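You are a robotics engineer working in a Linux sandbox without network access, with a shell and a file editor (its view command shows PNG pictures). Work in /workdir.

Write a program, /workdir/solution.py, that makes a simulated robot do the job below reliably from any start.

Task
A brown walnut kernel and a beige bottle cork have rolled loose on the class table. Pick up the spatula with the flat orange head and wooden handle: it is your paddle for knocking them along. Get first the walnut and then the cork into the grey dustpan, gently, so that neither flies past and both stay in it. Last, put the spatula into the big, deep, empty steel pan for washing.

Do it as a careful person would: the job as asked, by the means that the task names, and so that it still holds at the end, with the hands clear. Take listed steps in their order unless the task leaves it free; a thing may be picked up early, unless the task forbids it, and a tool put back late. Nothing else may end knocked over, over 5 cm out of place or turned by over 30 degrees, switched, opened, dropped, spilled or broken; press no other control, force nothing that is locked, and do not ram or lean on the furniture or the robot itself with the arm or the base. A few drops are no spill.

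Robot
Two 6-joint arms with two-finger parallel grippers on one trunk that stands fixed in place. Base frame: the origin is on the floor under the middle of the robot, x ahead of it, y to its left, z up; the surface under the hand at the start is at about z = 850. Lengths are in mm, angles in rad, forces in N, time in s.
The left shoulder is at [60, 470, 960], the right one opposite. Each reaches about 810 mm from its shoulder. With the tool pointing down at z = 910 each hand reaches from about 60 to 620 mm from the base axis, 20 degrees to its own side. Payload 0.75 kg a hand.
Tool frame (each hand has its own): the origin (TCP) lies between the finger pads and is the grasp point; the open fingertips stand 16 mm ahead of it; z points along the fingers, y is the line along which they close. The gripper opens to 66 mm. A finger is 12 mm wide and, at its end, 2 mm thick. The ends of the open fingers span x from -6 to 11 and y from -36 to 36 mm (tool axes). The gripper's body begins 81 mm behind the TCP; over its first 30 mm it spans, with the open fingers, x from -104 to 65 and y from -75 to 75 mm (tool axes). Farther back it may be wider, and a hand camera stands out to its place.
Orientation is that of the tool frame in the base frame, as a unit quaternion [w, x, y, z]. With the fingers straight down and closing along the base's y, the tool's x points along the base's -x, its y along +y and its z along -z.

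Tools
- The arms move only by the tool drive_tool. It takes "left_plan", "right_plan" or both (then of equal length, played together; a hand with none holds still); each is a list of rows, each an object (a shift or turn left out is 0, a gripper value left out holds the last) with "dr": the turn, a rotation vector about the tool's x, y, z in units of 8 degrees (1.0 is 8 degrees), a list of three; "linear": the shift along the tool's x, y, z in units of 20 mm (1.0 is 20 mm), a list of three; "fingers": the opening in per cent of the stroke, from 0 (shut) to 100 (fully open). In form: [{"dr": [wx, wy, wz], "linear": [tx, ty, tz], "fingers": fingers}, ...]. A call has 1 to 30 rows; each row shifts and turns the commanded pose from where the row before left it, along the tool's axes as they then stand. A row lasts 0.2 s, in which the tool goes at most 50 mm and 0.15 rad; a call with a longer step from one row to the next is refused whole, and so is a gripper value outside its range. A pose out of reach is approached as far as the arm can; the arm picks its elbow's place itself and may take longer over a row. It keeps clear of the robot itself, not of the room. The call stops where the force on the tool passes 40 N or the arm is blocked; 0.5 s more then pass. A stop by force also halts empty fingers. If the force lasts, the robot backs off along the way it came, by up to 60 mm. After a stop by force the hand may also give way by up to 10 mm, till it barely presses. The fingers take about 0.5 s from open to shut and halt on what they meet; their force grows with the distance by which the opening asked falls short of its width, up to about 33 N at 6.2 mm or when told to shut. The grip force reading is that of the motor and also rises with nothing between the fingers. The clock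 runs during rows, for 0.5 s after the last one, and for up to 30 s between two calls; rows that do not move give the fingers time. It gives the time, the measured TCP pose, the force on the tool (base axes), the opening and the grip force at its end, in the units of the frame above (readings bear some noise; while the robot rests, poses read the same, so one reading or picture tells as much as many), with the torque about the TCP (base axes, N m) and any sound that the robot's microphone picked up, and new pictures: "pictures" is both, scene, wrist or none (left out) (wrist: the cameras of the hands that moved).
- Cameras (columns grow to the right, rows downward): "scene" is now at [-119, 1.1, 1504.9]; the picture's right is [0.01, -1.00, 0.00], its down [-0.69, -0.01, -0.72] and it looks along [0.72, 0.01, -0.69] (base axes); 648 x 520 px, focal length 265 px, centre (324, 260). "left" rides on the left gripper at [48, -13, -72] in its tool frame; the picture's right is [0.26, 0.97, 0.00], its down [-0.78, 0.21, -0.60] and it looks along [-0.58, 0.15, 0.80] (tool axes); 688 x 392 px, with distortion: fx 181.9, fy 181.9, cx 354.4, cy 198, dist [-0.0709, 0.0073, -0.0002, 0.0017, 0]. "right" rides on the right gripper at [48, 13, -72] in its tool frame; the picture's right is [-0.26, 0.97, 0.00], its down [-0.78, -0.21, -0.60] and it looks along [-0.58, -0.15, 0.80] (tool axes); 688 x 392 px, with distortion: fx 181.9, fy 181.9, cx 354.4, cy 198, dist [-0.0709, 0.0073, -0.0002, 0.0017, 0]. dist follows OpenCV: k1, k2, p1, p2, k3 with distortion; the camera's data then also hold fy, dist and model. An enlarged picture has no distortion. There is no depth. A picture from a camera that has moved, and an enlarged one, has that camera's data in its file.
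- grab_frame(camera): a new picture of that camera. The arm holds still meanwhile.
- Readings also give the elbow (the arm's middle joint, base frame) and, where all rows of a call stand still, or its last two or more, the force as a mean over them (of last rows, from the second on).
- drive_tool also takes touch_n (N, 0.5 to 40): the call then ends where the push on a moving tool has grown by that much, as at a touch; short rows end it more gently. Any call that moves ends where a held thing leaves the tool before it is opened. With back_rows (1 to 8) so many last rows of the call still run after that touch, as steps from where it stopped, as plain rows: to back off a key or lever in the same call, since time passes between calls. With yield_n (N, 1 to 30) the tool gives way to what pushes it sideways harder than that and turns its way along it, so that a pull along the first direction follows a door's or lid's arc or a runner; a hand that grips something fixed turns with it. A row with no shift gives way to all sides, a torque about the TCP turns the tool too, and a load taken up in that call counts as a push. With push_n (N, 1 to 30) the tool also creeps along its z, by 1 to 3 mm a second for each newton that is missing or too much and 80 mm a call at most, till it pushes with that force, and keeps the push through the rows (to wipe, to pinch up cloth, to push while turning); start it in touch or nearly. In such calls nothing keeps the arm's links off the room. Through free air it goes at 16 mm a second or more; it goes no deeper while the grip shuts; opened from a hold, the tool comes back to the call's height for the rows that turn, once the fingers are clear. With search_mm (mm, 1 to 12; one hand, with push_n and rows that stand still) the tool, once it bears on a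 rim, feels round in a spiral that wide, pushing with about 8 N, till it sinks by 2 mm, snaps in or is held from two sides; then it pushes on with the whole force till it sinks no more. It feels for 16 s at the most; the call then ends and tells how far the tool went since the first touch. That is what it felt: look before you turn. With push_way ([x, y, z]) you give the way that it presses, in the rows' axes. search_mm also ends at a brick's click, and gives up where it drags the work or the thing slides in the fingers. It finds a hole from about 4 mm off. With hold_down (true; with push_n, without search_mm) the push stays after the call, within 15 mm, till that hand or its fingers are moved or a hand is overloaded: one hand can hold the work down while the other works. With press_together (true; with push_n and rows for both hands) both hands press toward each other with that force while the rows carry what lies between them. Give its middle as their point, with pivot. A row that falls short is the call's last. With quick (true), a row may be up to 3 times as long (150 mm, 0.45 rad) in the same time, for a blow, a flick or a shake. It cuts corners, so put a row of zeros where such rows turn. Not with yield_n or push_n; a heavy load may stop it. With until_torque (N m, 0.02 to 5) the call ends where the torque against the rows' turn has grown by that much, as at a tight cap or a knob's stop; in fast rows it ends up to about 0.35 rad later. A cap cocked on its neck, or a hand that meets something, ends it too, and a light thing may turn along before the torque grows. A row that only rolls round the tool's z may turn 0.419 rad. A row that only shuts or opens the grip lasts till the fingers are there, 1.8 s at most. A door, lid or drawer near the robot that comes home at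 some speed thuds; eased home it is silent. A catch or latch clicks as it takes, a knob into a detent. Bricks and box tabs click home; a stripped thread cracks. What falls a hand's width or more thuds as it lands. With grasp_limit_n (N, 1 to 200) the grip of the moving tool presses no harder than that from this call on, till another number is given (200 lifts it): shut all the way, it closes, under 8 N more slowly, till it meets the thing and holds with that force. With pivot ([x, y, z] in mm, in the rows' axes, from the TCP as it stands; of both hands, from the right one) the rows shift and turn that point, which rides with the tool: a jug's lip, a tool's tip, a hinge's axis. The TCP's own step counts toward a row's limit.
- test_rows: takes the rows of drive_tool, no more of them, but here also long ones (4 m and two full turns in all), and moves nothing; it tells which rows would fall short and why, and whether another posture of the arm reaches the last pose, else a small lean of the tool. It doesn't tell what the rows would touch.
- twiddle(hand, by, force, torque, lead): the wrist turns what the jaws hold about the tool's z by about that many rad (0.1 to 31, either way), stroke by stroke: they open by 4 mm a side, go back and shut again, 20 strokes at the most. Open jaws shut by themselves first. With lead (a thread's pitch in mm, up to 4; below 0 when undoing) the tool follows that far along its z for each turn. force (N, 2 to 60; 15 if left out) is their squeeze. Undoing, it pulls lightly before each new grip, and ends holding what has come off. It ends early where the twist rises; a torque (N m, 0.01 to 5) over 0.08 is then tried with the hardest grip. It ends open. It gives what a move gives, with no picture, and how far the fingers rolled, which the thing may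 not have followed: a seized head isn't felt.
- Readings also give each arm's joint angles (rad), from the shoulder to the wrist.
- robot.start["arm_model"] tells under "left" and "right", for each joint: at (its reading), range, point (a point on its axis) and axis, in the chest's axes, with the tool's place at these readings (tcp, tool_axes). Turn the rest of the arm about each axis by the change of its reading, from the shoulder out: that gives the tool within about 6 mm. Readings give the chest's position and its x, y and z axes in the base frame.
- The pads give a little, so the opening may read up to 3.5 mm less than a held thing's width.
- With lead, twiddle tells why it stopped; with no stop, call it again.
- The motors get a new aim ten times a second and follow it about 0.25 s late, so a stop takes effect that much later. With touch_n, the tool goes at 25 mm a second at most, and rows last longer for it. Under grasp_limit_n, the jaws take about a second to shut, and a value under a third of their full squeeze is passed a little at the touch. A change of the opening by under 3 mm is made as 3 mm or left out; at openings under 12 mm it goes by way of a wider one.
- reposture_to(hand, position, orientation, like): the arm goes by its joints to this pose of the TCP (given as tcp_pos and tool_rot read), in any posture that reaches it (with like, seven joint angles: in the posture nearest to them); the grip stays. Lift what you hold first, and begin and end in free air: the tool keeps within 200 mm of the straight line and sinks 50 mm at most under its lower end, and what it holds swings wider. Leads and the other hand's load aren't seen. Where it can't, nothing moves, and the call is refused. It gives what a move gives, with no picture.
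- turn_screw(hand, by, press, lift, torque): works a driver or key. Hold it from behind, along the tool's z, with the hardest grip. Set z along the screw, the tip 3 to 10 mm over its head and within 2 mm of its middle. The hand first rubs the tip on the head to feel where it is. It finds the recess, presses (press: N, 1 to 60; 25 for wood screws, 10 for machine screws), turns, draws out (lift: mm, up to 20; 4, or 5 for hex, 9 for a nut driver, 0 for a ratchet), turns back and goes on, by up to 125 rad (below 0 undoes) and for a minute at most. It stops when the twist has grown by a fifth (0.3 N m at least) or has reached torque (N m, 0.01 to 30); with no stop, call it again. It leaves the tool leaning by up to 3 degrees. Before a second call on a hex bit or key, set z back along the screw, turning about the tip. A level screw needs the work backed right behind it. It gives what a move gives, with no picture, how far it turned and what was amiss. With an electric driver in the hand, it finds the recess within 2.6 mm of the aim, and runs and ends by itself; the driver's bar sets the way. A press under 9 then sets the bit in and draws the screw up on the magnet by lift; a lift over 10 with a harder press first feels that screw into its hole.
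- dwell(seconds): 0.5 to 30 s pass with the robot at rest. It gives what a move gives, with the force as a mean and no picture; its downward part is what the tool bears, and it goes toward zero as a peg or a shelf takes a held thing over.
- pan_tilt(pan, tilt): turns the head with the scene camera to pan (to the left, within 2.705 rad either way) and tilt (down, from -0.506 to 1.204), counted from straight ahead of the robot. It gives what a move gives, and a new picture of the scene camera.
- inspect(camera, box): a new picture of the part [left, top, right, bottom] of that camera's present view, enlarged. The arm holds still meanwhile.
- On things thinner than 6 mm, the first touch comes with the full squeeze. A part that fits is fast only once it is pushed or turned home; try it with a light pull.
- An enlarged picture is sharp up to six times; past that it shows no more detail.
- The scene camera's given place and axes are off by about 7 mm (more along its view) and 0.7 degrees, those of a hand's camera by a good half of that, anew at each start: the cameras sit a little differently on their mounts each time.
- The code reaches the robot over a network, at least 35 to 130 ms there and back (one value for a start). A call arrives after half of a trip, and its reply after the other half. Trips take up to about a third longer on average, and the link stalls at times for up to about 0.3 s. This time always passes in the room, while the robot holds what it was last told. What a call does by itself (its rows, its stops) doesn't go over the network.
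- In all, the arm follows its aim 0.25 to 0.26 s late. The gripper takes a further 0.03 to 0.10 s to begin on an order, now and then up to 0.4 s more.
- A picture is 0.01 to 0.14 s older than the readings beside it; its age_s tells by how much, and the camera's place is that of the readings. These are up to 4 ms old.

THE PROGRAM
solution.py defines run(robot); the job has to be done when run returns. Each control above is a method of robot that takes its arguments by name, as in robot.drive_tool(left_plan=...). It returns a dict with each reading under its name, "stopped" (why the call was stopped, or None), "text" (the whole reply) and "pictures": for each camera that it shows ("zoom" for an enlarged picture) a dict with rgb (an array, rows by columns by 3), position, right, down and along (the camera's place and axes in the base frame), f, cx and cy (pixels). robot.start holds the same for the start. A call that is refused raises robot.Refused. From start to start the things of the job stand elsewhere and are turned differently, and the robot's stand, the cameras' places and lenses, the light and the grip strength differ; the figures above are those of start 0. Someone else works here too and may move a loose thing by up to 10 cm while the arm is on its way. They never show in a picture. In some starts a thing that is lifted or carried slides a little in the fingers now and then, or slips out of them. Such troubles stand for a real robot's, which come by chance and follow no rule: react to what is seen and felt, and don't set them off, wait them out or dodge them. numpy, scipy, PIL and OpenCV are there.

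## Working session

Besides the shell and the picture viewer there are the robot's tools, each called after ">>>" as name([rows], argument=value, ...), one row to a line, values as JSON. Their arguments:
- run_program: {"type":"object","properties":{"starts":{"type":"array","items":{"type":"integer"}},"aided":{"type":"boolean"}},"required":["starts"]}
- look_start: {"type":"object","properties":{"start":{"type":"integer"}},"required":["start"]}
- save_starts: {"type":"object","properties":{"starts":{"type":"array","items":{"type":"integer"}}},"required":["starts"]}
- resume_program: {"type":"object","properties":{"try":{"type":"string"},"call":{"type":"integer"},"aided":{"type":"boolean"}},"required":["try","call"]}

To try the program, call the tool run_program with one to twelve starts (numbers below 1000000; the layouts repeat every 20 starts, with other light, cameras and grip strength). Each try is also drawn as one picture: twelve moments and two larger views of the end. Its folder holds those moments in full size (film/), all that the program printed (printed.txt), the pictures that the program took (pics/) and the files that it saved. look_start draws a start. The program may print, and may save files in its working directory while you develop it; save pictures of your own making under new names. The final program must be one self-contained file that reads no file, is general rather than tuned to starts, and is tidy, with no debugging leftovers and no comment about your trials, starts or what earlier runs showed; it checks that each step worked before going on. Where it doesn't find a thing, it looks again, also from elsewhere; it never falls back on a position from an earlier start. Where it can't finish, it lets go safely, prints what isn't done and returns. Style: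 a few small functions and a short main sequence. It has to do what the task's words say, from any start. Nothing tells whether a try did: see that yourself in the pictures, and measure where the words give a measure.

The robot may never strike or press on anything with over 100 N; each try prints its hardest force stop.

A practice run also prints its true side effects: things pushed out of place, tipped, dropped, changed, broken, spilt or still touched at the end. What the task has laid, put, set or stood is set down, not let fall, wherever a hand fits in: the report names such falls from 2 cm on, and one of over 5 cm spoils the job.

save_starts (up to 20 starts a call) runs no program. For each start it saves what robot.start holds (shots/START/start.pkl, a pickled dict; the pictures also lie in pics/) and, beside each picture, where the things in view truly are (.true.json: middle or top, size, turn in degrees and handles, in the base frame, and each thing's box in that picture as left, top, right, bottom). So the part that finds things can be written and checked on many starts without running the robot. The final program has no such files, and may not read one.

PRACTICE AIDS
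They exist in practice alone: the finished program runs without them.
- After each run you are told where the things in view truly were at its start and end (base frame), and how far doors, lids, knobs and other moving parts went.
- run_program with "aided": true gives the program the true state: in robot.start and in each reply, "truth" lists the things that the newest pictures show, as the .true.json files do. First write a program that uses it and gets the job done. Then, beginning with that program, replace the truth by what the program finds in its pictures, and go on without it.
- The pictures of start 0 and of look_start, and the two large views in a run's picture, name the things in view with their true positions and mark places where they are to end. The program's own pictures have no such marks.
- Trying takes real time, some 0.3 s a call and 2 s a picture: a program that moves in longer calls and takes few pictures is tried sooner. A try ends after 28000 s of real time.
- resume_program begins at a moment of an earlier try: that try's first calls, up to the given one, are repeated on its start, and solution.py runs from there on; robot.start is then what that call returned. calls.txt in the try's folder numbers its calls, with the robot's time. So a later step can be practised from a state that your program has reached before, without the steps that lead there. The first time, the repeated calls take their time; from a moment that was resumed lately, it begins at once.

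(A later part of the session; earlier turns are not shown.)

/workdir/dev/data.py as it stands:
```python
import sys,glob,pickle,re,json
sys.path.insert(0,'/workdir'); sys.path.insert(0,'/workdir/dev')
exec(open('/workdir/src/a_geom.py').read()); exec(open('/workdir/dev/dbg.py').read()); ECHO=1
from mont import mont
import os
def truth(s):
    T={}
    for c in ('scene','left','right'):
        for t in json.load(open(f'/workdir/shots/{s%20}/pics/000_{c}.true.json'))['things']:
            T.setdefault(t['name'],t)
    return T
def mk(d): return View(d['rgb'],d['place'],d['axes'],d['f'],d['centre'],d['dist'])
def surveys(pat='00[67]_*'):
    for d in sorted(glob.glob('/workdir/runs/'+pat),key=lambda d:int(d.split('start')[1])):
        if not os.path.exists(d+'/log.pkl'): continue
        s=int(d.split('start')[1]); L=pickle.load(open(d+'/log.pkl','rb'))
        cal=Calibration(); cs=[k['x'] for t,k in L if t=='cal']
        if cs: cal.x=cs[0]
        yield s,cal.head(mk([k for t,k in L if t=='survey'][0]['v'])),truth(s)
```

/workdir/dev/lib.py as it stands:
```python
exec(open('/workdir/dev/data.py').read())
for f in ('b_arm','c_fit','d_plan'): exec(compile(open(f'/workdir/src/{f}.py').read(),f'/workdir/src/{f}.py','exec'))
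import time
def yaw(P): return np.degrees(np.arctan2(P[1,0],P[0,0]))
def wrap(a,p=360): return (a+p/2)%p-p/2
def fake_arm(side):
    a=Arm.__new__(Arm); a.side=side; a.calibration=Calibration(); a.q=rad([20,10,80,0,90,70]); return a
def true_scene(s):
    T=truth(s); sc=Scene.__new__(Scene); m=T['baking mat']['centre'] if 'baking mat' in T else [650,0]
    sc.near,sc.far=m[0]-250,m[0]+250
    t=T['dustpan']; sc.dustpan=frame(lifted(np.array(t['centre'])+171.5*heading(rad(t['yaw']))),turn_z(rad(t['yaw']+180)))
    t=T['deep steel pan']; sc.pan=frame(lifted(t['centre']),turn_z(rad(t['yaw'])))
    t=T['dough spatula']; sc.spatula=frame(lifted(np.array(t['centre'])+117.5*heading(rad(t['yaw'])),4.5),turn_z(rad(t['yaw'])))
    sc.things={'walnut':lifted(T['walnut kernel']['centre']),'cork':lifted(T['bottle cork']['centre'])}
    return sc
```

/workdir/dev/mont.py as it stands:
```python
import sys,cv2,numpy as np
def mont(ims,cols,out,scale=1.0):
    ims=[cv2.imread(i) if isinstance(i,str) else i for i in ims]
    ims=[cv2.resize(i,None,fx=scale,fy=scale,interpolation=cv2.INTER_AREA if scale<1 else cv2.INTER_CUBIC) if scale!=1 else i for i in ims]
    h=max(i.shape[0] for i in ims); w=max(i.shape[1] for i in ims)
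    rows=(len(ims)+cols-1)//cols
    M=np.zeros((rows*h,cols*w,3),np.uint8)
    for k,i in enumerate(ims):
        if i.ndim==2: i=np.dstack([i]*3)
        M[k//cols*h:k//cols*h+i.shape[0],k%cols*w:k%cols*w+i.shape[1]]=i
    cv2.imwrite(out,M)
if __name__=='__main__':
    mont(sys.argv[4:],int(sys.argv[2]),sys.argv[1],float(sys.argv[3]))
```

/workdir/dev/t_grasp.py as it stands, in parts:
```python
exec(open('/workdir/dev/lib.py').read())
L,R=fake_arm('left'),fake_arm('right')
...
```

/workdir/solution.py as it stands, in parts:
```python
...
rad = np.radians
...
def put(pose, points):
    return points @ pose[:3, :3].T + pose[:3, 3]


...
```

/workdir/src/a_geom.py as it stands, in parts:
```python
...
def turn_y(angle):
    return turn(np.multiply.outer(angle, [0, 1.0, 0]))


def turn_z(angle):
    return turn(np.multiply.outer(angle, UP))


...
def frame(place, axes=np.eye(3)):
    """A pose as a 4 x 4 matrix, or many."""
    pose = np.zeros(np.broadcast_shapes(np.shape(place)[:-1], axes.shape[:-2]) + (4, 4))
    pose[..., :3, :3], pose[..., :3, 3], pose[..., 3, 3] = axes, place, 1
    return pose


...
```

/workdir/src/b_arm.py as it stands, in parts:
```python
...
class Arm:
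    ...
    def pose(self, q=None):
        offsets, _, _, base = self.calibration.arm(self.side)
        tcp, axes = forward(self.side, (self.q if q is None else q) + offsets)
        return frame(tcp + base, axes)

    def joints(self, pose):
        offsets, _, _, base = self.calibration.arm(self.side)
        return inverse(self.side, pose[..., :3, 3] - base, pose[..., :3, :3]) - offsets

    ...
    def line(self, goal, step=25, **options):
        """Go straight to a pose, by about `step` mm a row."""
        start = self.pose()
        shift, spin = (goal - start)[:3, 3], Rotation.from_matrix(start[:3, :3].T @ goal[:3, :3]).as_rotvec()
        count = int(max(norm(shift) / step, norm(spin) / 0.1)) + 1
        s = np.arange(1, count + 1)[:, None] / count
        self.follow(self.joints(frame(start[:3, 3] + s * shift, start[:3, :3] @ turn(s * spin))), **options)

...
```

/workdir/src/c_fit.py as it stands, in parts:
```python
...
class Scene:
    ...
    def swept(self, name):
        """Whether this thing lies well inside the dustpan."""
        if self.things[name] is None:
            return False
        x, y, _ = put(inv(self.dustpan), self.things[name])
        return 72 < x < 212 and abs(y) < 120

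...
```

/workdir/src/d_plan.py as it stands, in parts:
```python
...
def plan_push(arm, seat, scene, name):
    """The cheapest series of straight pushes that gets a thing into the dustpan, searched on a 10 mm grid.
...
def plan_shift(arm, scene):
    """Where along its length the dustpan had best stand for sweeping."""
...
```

```bash
cd /workdir && cat > dev/t_push.py <<'E'
exec(open('/workdir/dev/lib.py').read())
L,R=fake_arm('left'),fake_arm('right')
np.set_printoptions(precision=0)
ims=[]
for s in map(int,sys.argv[2:]):
    sc=true_scene(s); t0=time.time(); print('---',s)
    D=plan_shift(L,sc); print('chosen',round(norm((D-sc.dustpan)[:3,3])),round(time.time()-t0,1)); sc.dustpan=D
    im=np.full((400,400,3),255,np.uint8); px=lambda p:(int((550-p[1])/2),int((950-p[0])/2))
    cv2.rectangle(im,px((sc.near,548)),px((sc.far,-248)),(200,200,255),1)
    cv2.polylines(im,[np.array([px(p) for p in put(D,np.array([[0,-120,0],[212,-120,0],[212,120,0],[0,120,0.]]))])],False,(0,0,0),2); cv2.putText(im,str(s),(5,20),0,0.7,(0,0,0),2)
    for name,col in (('walnut',(0,60,140)),('cork',(0,170,0))):
        cv2.circle(im,px(sc.things[name]),7,col,-1)
        for k in range(7):
            if sc.swept(name): break
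            c,(B,u,n)=plan_push(L,inv(TO_SWEEP[0][int(sys.argv[1])]),sc,name)
            p=sc.things[name]; sc.things[name]=p+u*(n-RUN_UP); cv2.arrowedLine(im,px(p),px(sc.things[name]),col,1,tipLength=0.1)
            cv2.line(im,px(put(B,np.array([0,26,0.]))),px(put(B,np.array([0,-26,0.]))),col,3)
            print(name,'c%d len%d slant%d face%d;'%(c,n-RUN_UP,round(np.degrees(np.arcsin(B[:3,0]@u))),np.sign(B[:3,2]@u)))
    ims.append(im)
mont(ims,5,f'v/p{sys.argv[2]}.png')
E
(OMP_NUM_THREADS=1 python3 dev/t_push.py 1 0 1 2 3 4 5 6 7 8 9 > /tmp/o1 2>&1 &  OMP_NUM_THREADS=1 python3 dev/t_push.py 1 10 11 12 13 14 15 16 17 18 19 > /tmp/o2 2>&1; wait); cat /tmp/o1 /tmp/o2 | tr '\n' ' ' | sed 's/---/\n/g; s/shift//g'; python3 dev/mont.py v/a.png 1 1 v/p0.png v/p10.png
```

```text
 0  0 [ 761. 1038.]  40 [696. 992.]  80 [605. 968.] chosen 0 6.9 walnut c761 len110 slant0 face1; walnut c497 len90 slant0 face1; walnut c275 len140 slant0 face-1; cork c1115 len134 slant-10 face1; cork c817 len134 slant0 face1; cork c548 len130 slant0 face1; cork c275 len140 slant0 face-1; 
 1  0 [587. 912.]  40 [523. 795.]  80 [521. 649.]  120 [592. 581.] chosen 0 9.2 walnut c586 len89 slant0 face1; walnut c377 len44 slant0 face1; walnut c256 len130 slant0 face-1; cork c847 len134 slant0 face1; cork c569 len130 slant0 face1; cork c275 len140 slant0 face-1; 
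 2  0 [695. 905.]  40 [623. 858.]  80 [480. 877.]  120 [470. 635.] chosen 0 9.7 walnut c695 len80 slant0 face1; walnut c480 len80 slant0 face1; walnut c275 len140 slant0 face-1; cork c886 len150 slant0 face1; cork c577 len140 slant0 face1; cork c275 len140 slant0 face-1; 
 3  0 [414. 714.]  40 [470. 609.] chosen 0 4.6 walnut c413 len70 slant0 face1; walnut c256 len130 slant0 face-1; cork c751 len89 slant0 face1; cork c554 len130 slant0 face1; cork c295 len150 slant0 face-1; 
 4  0 [679. 739.]  40 [640. 681.]  80 [658. 660.] chosen 0 6.7 walnut c678 len134 slant0 face1; walnut c408 len67 slant0 face1; walnut c256 len130 slant0 face-1; cork c841 len111 slant0 face1; cork c609 len150 slant0 face1; cork c295 len150 slant0 face-1; 
 5  0 [2523. 2036.]  40 [2504. 2088.]  80 [2439. 2273.]  120 [1611. 1709.]  160 [1264. 1073.]  200 [1081.  938.]  240 [938. 836.] chosen 240 15.8 walnut c938 len178 slant15 face-1; walnut c520 len90 slant-10 face1; walnut c295 len150 slant0 face1; cork c917 len70 slant-10 face1; cork c713 len44 slant0 face-1; cork c539 len110 slant0 face1; cork c275 len140 slant0 face1; 
 6  0 [ 710. 1110.]  40 [ 667. 1005.]  80 [583. 900.]  120 [588. 821.] chosen 0 9.3 walnut c710 len89 slant0 face1; walnut c515 len90 slant0 face1; walnut c256 len130 slant0 face-1; cork c1099 len140 slant0 face1; cork c817 len134 slant0 face1; cork c533 len120 slant0 face1; cork c295 len150 slant0 face-1; 
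 7  0 [2313. 2474.]  40 [2054. 2452.]  80 [1024. 1473.]  120 [ 760. 1172.]  160 [ 658. 1124.]  200 [ 589. 1099.] chosen 200 14.0 walnut c589 len70 slant0 face1; walnut c416 len67 slant0 face1; walnut c256 len130 slant0 face-1; cork c1010 len140 slant-10 face1; cork c695 len70 slant0 face1; cork c533 len110 slant0 face1; cork c275 len140 slant0 face-1; 
 8  0 [1567. 2049.]  40 [ 973. 1302.]  80 [ 789. 1107.]  120 [ 641. 1001.]  160 [542. 953.]  200 [683. 914.]  240 [3000. 3000.] chosen 160 17.1 walnut c541 len100 slant0 face1; walnut c266 len130 slant0 face1; cork c869 len100 slant-10 face1; cork c653 len22 slant0 face-1; cork c546 len120 slant0 face1; cork c275 len140 slant0 face1; 
 9  0 [544. 782.]  40 [595. 789.]  80 [609. 794.]  120 [649. 803.] chosen 0 9.7 walnut c544 len120 slant0 face1; walnut c295 len150 slant0 face-1; cork c814 len120 slant0 face1; cork c575 len130 slant0 face1; cork c315 len160 slant0 face-1; 
 10  0 [482. 862.]  40 [559. 771.] chosen 0 4.8 walnut c481 len89 slant0 face-1; walnut c275 len140 slant0 face-1; cork c925 len178 slant-10 face1; cork c510 len50 slant0 face1; cork c301 len140 slant0 face-1; 
 11  0 [613. 672.]  40 [667. 607.] chosen 0 4.9 walnut c613 len156 slant0 face1; walnut c281 len130 slant0 face-1; cork c722 len89 slant0 face1; cork c495 len90 slant0 face1; cork c295 len150 slant0 face-1; 
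 12  0 [ 413. 1061.]  40 [462. 943.]  80 [539. 879.] chosen 0 7.2 walnut c412 len56 slant0 face-1; walnut c275 len140 slant0 face-1; cork c1093 len130 slant-10 face1; cork c805 len111 slant0 face1; cork c559 len130 slant0 face1; cork c256 len130 slant0 face-1; 
 13  0 [2113. 2136.]  40 [2116. 2125.]  80 [1526. 1391.]  120 [1316. 1097.]  160 [1126.  968.]  200 [1027.  877.]  240 [947. 809.] chosen 240 16.1 walnut c947 len14 slant0 face1; walnut c869 len120 slant0 face-1; walnut c495 len90 slant0 face1; walnut c275 len140 slant0 face1; cork c803 len90 slant0 face-1; cork c611 len160 slant0 face1; cork c275 len140 slant0 face1; 
 14  0 [779. 947.]  40 [709. 885.]  80 [634. 833.] chosen 0 7.0 walnut c778 len130 slant0 face1; walnut c480 len80 slant0 face1; walnut c275 len140 slant0 face-1; cork c1014 len111 slant0 face1; cork c789 len111 slant0 face1; cork c556 len130 slant0 face1; cork c295 len150 slant0 face-1; 
 15  0 [1249. 1476.]  40 [742. 976.]  80 [684. 876.] chosen 80 7.4 walnut c683 len67 slant0 face1; walnut c523 len100 slant0 face1; walnut c317 len150 slant0 face-1; cork c930 len178 slant0 face1; cork c515 len110 slant0 face1; cork c275 len140 slant0 face-1; 
 16  0 [ 641. 1037.]  40 [619. 966.]  80 [632. 893.]  120 [664. 835.] chosen 0 10.0 walnut c641 len89 slant0 face1; walnut c475 len67 slant0 face1; walnut c281 len130 slant0 face-1; cork c1082 len150 slant0 face1; cork c788 len134 slant0 face1; cork c516 len110 slant0 face1; cork c295 len150 slant0 face-1; 
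 17  0 [1362. 1642.]  40 [722. 960.]  80 [641. 866.]  120 [599. 808.] chosen 120 9.4 walnut c598 len150 slant0 face1; walnut c295 len150 slant0 face-1; cork c852 len134 slant0 face1; cork c555 len130 slant0 face1; cork c256 len130 slant0 face-1; 
 18  0 [1405. 1271.]  40 [815. 639.]  80 [670. 580.]  120 [625. 565.]  160 [579. 641.]  200 [627. 682.] chosen 120 14.0 walnut c625 len111 slant0 face1; walnut c405 len44 slant0 face1; walnut c275 len140 slant0 face-1; cork c684 len100 slant0 face1; cork c473 len98 slant0 face1; cork c256 len130 slant0 face-1; 
 19  0 [ 613. 1115.] chosen 0 2.3 walnut c613 len67 slant0 face1; walnut c437 len50 slant0 face1; walnut c275 len140 slant0 face-1; cork c892 len134 slant-10 face1; cork c551 len120 slant0 face1; cork c275 len140 slant0 face-1; 
```

View /workdir/v/a.png

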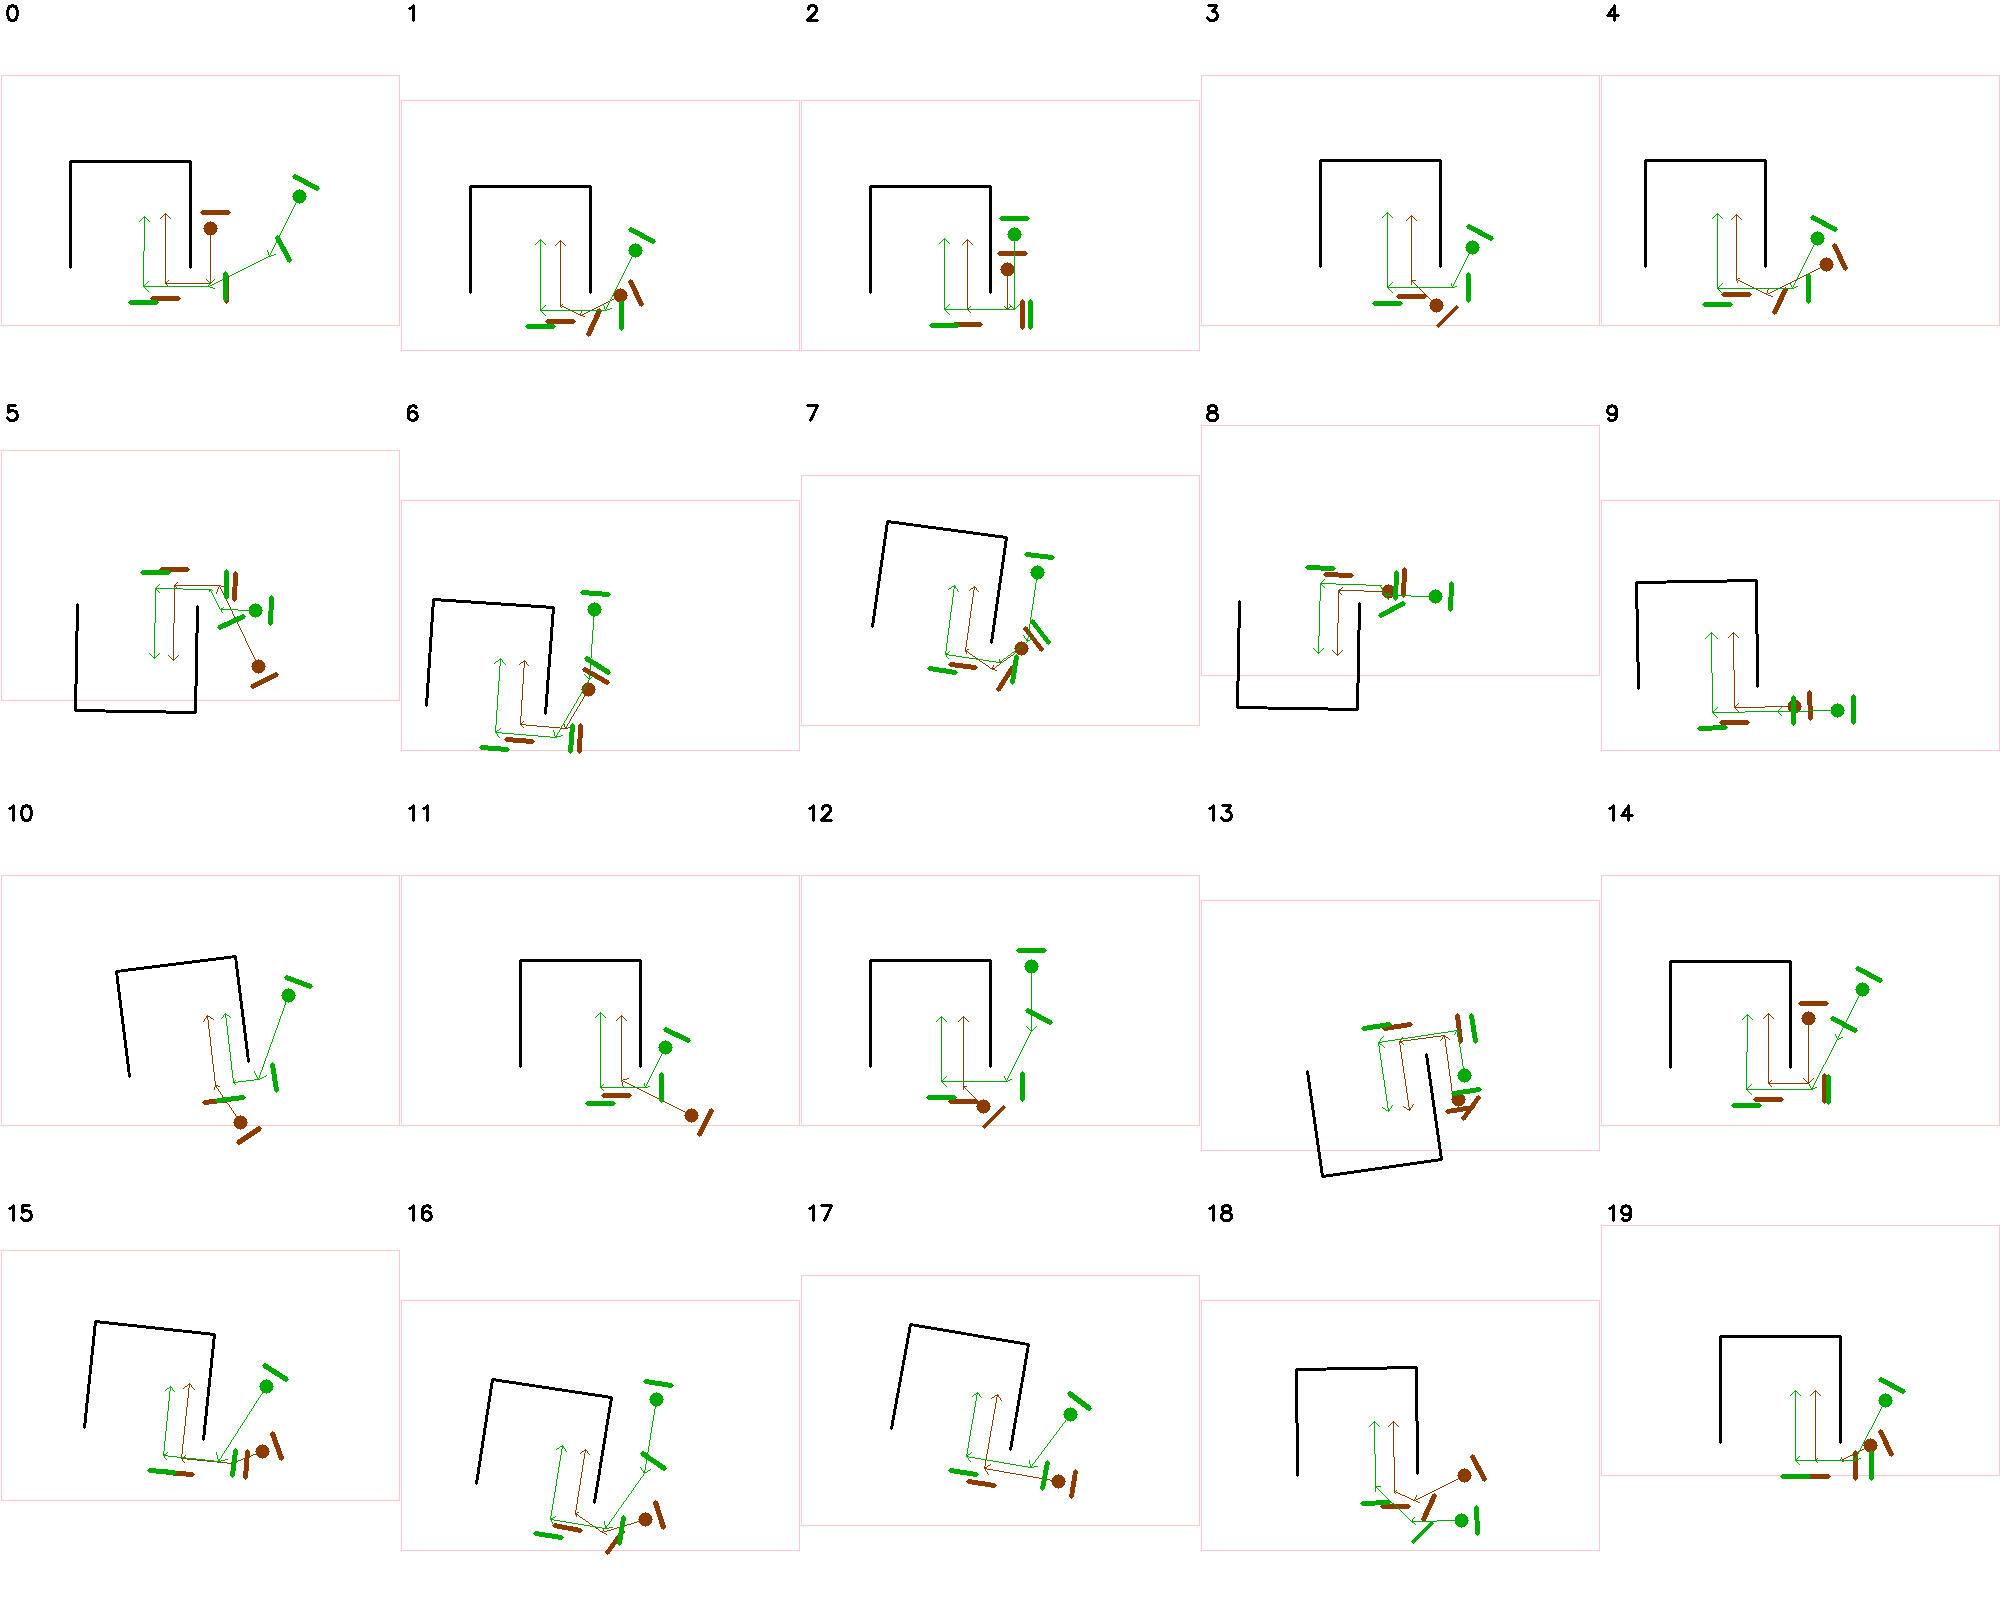

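```bash
cd /workdir && python3 - <<'E'
exec(open('/workdir/dev/lib.py').read())
L=fake_arm('left'); R=fake_arm('right')
ax=turn_z(np.pi/2)@turn_y(np.pi)
for p in ([440,640,1110],[460,600,1110]):
    q=L.joints(frame(p,ax)); print(np.degrees(q),R.pose(q)[:3],put(L.pose(q)@inv(TO_SWEEP[0][0]),np.zeros(3)))
for q in ([20,15,65,0,100,20],[43,15,65,0,100,43],[40,5,95,30,30,140],[40,20,75,-20,60,-60],[45,5,75,0,100,45],[52,5,75,0,100,52],[50,5,90,30,35,140],[48,15,72,-20,65,-60]):
    print(q,L.pose(rad(q))[:3,3],L.pose(rad(q))[:3,2]*10,R.pose(rad(q))[:3,3],put(L.pose(rad(q)),GRIPPER)[:,2].min())
E
```

```text
[-24.1  12.7  63.7  -0.  103.6  65.9] [[  -0.    1.   -0.  440.]
 [   1.    0.   -0. -640.]
 [  -0.   -0.   -1. 1110.]] [ 440.   800.4 1006.3]
[-18.   13.7  62.2  -0.  104.   72. ] [[  -0.    1.    0.  460.]
 [   1.    0.   -0. -600.]
 [  -0.    0.   -1. 1110.]] [ 460.   760.4 1006.3]
[20, 15, 65, 0, 100, 20] [ 465.   322.6 1086.5] [  0.  -0. -10.] [ 465.  -322.6 1086.5] 1070.5055505543369
[43, 15, 65, 0, 100, 43] [ 375.2  176.  1086.5] [  0.  -0. -10.] [ 375.2 -176.  1086.5] 1070.505550554337
[40, 5, 95, 30, 30, 140] [ 439.1   86.7 1086.2] [ 4.4 -6.9 -5.8] [ 439.1  -86.7 1086.2] 1044.9934830115253
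[40, 20, 75, -20, 60, -60] [ 514.1  166.2 1024.5] [ 5.2 -0.5 -8.5] [ 514.1 -166.2 1024.5] 998.0096875923622
[45, 5, 75, 0, 100, 45] [ 329.7  200.3 1105.9] [  0.  -0. -10.] [ 329.7 -200.3 1105.9] 1089.8836227576671
[52, 5, 75, 0, 100, 52] [ 294.8  169.5 1105.9] [  0.  -0. -10.] [ 294.8 -169.5 1105.9] 1089.8836227576671
[50, 5, 90, 30, 35, 140] [ 362.7   20.1 1114.3] [ 2.8 -7.8 -5.7] [ 362.7  -20.1 1114.3] 1071.5138856813392
[48, 15, 72, -20, 65, -60] [ 459.6  118.8 1084.4] [ 5.4 -1.4 -8.3] [ 459.6 -118.8 1084.4] 1057.3805362100163
```

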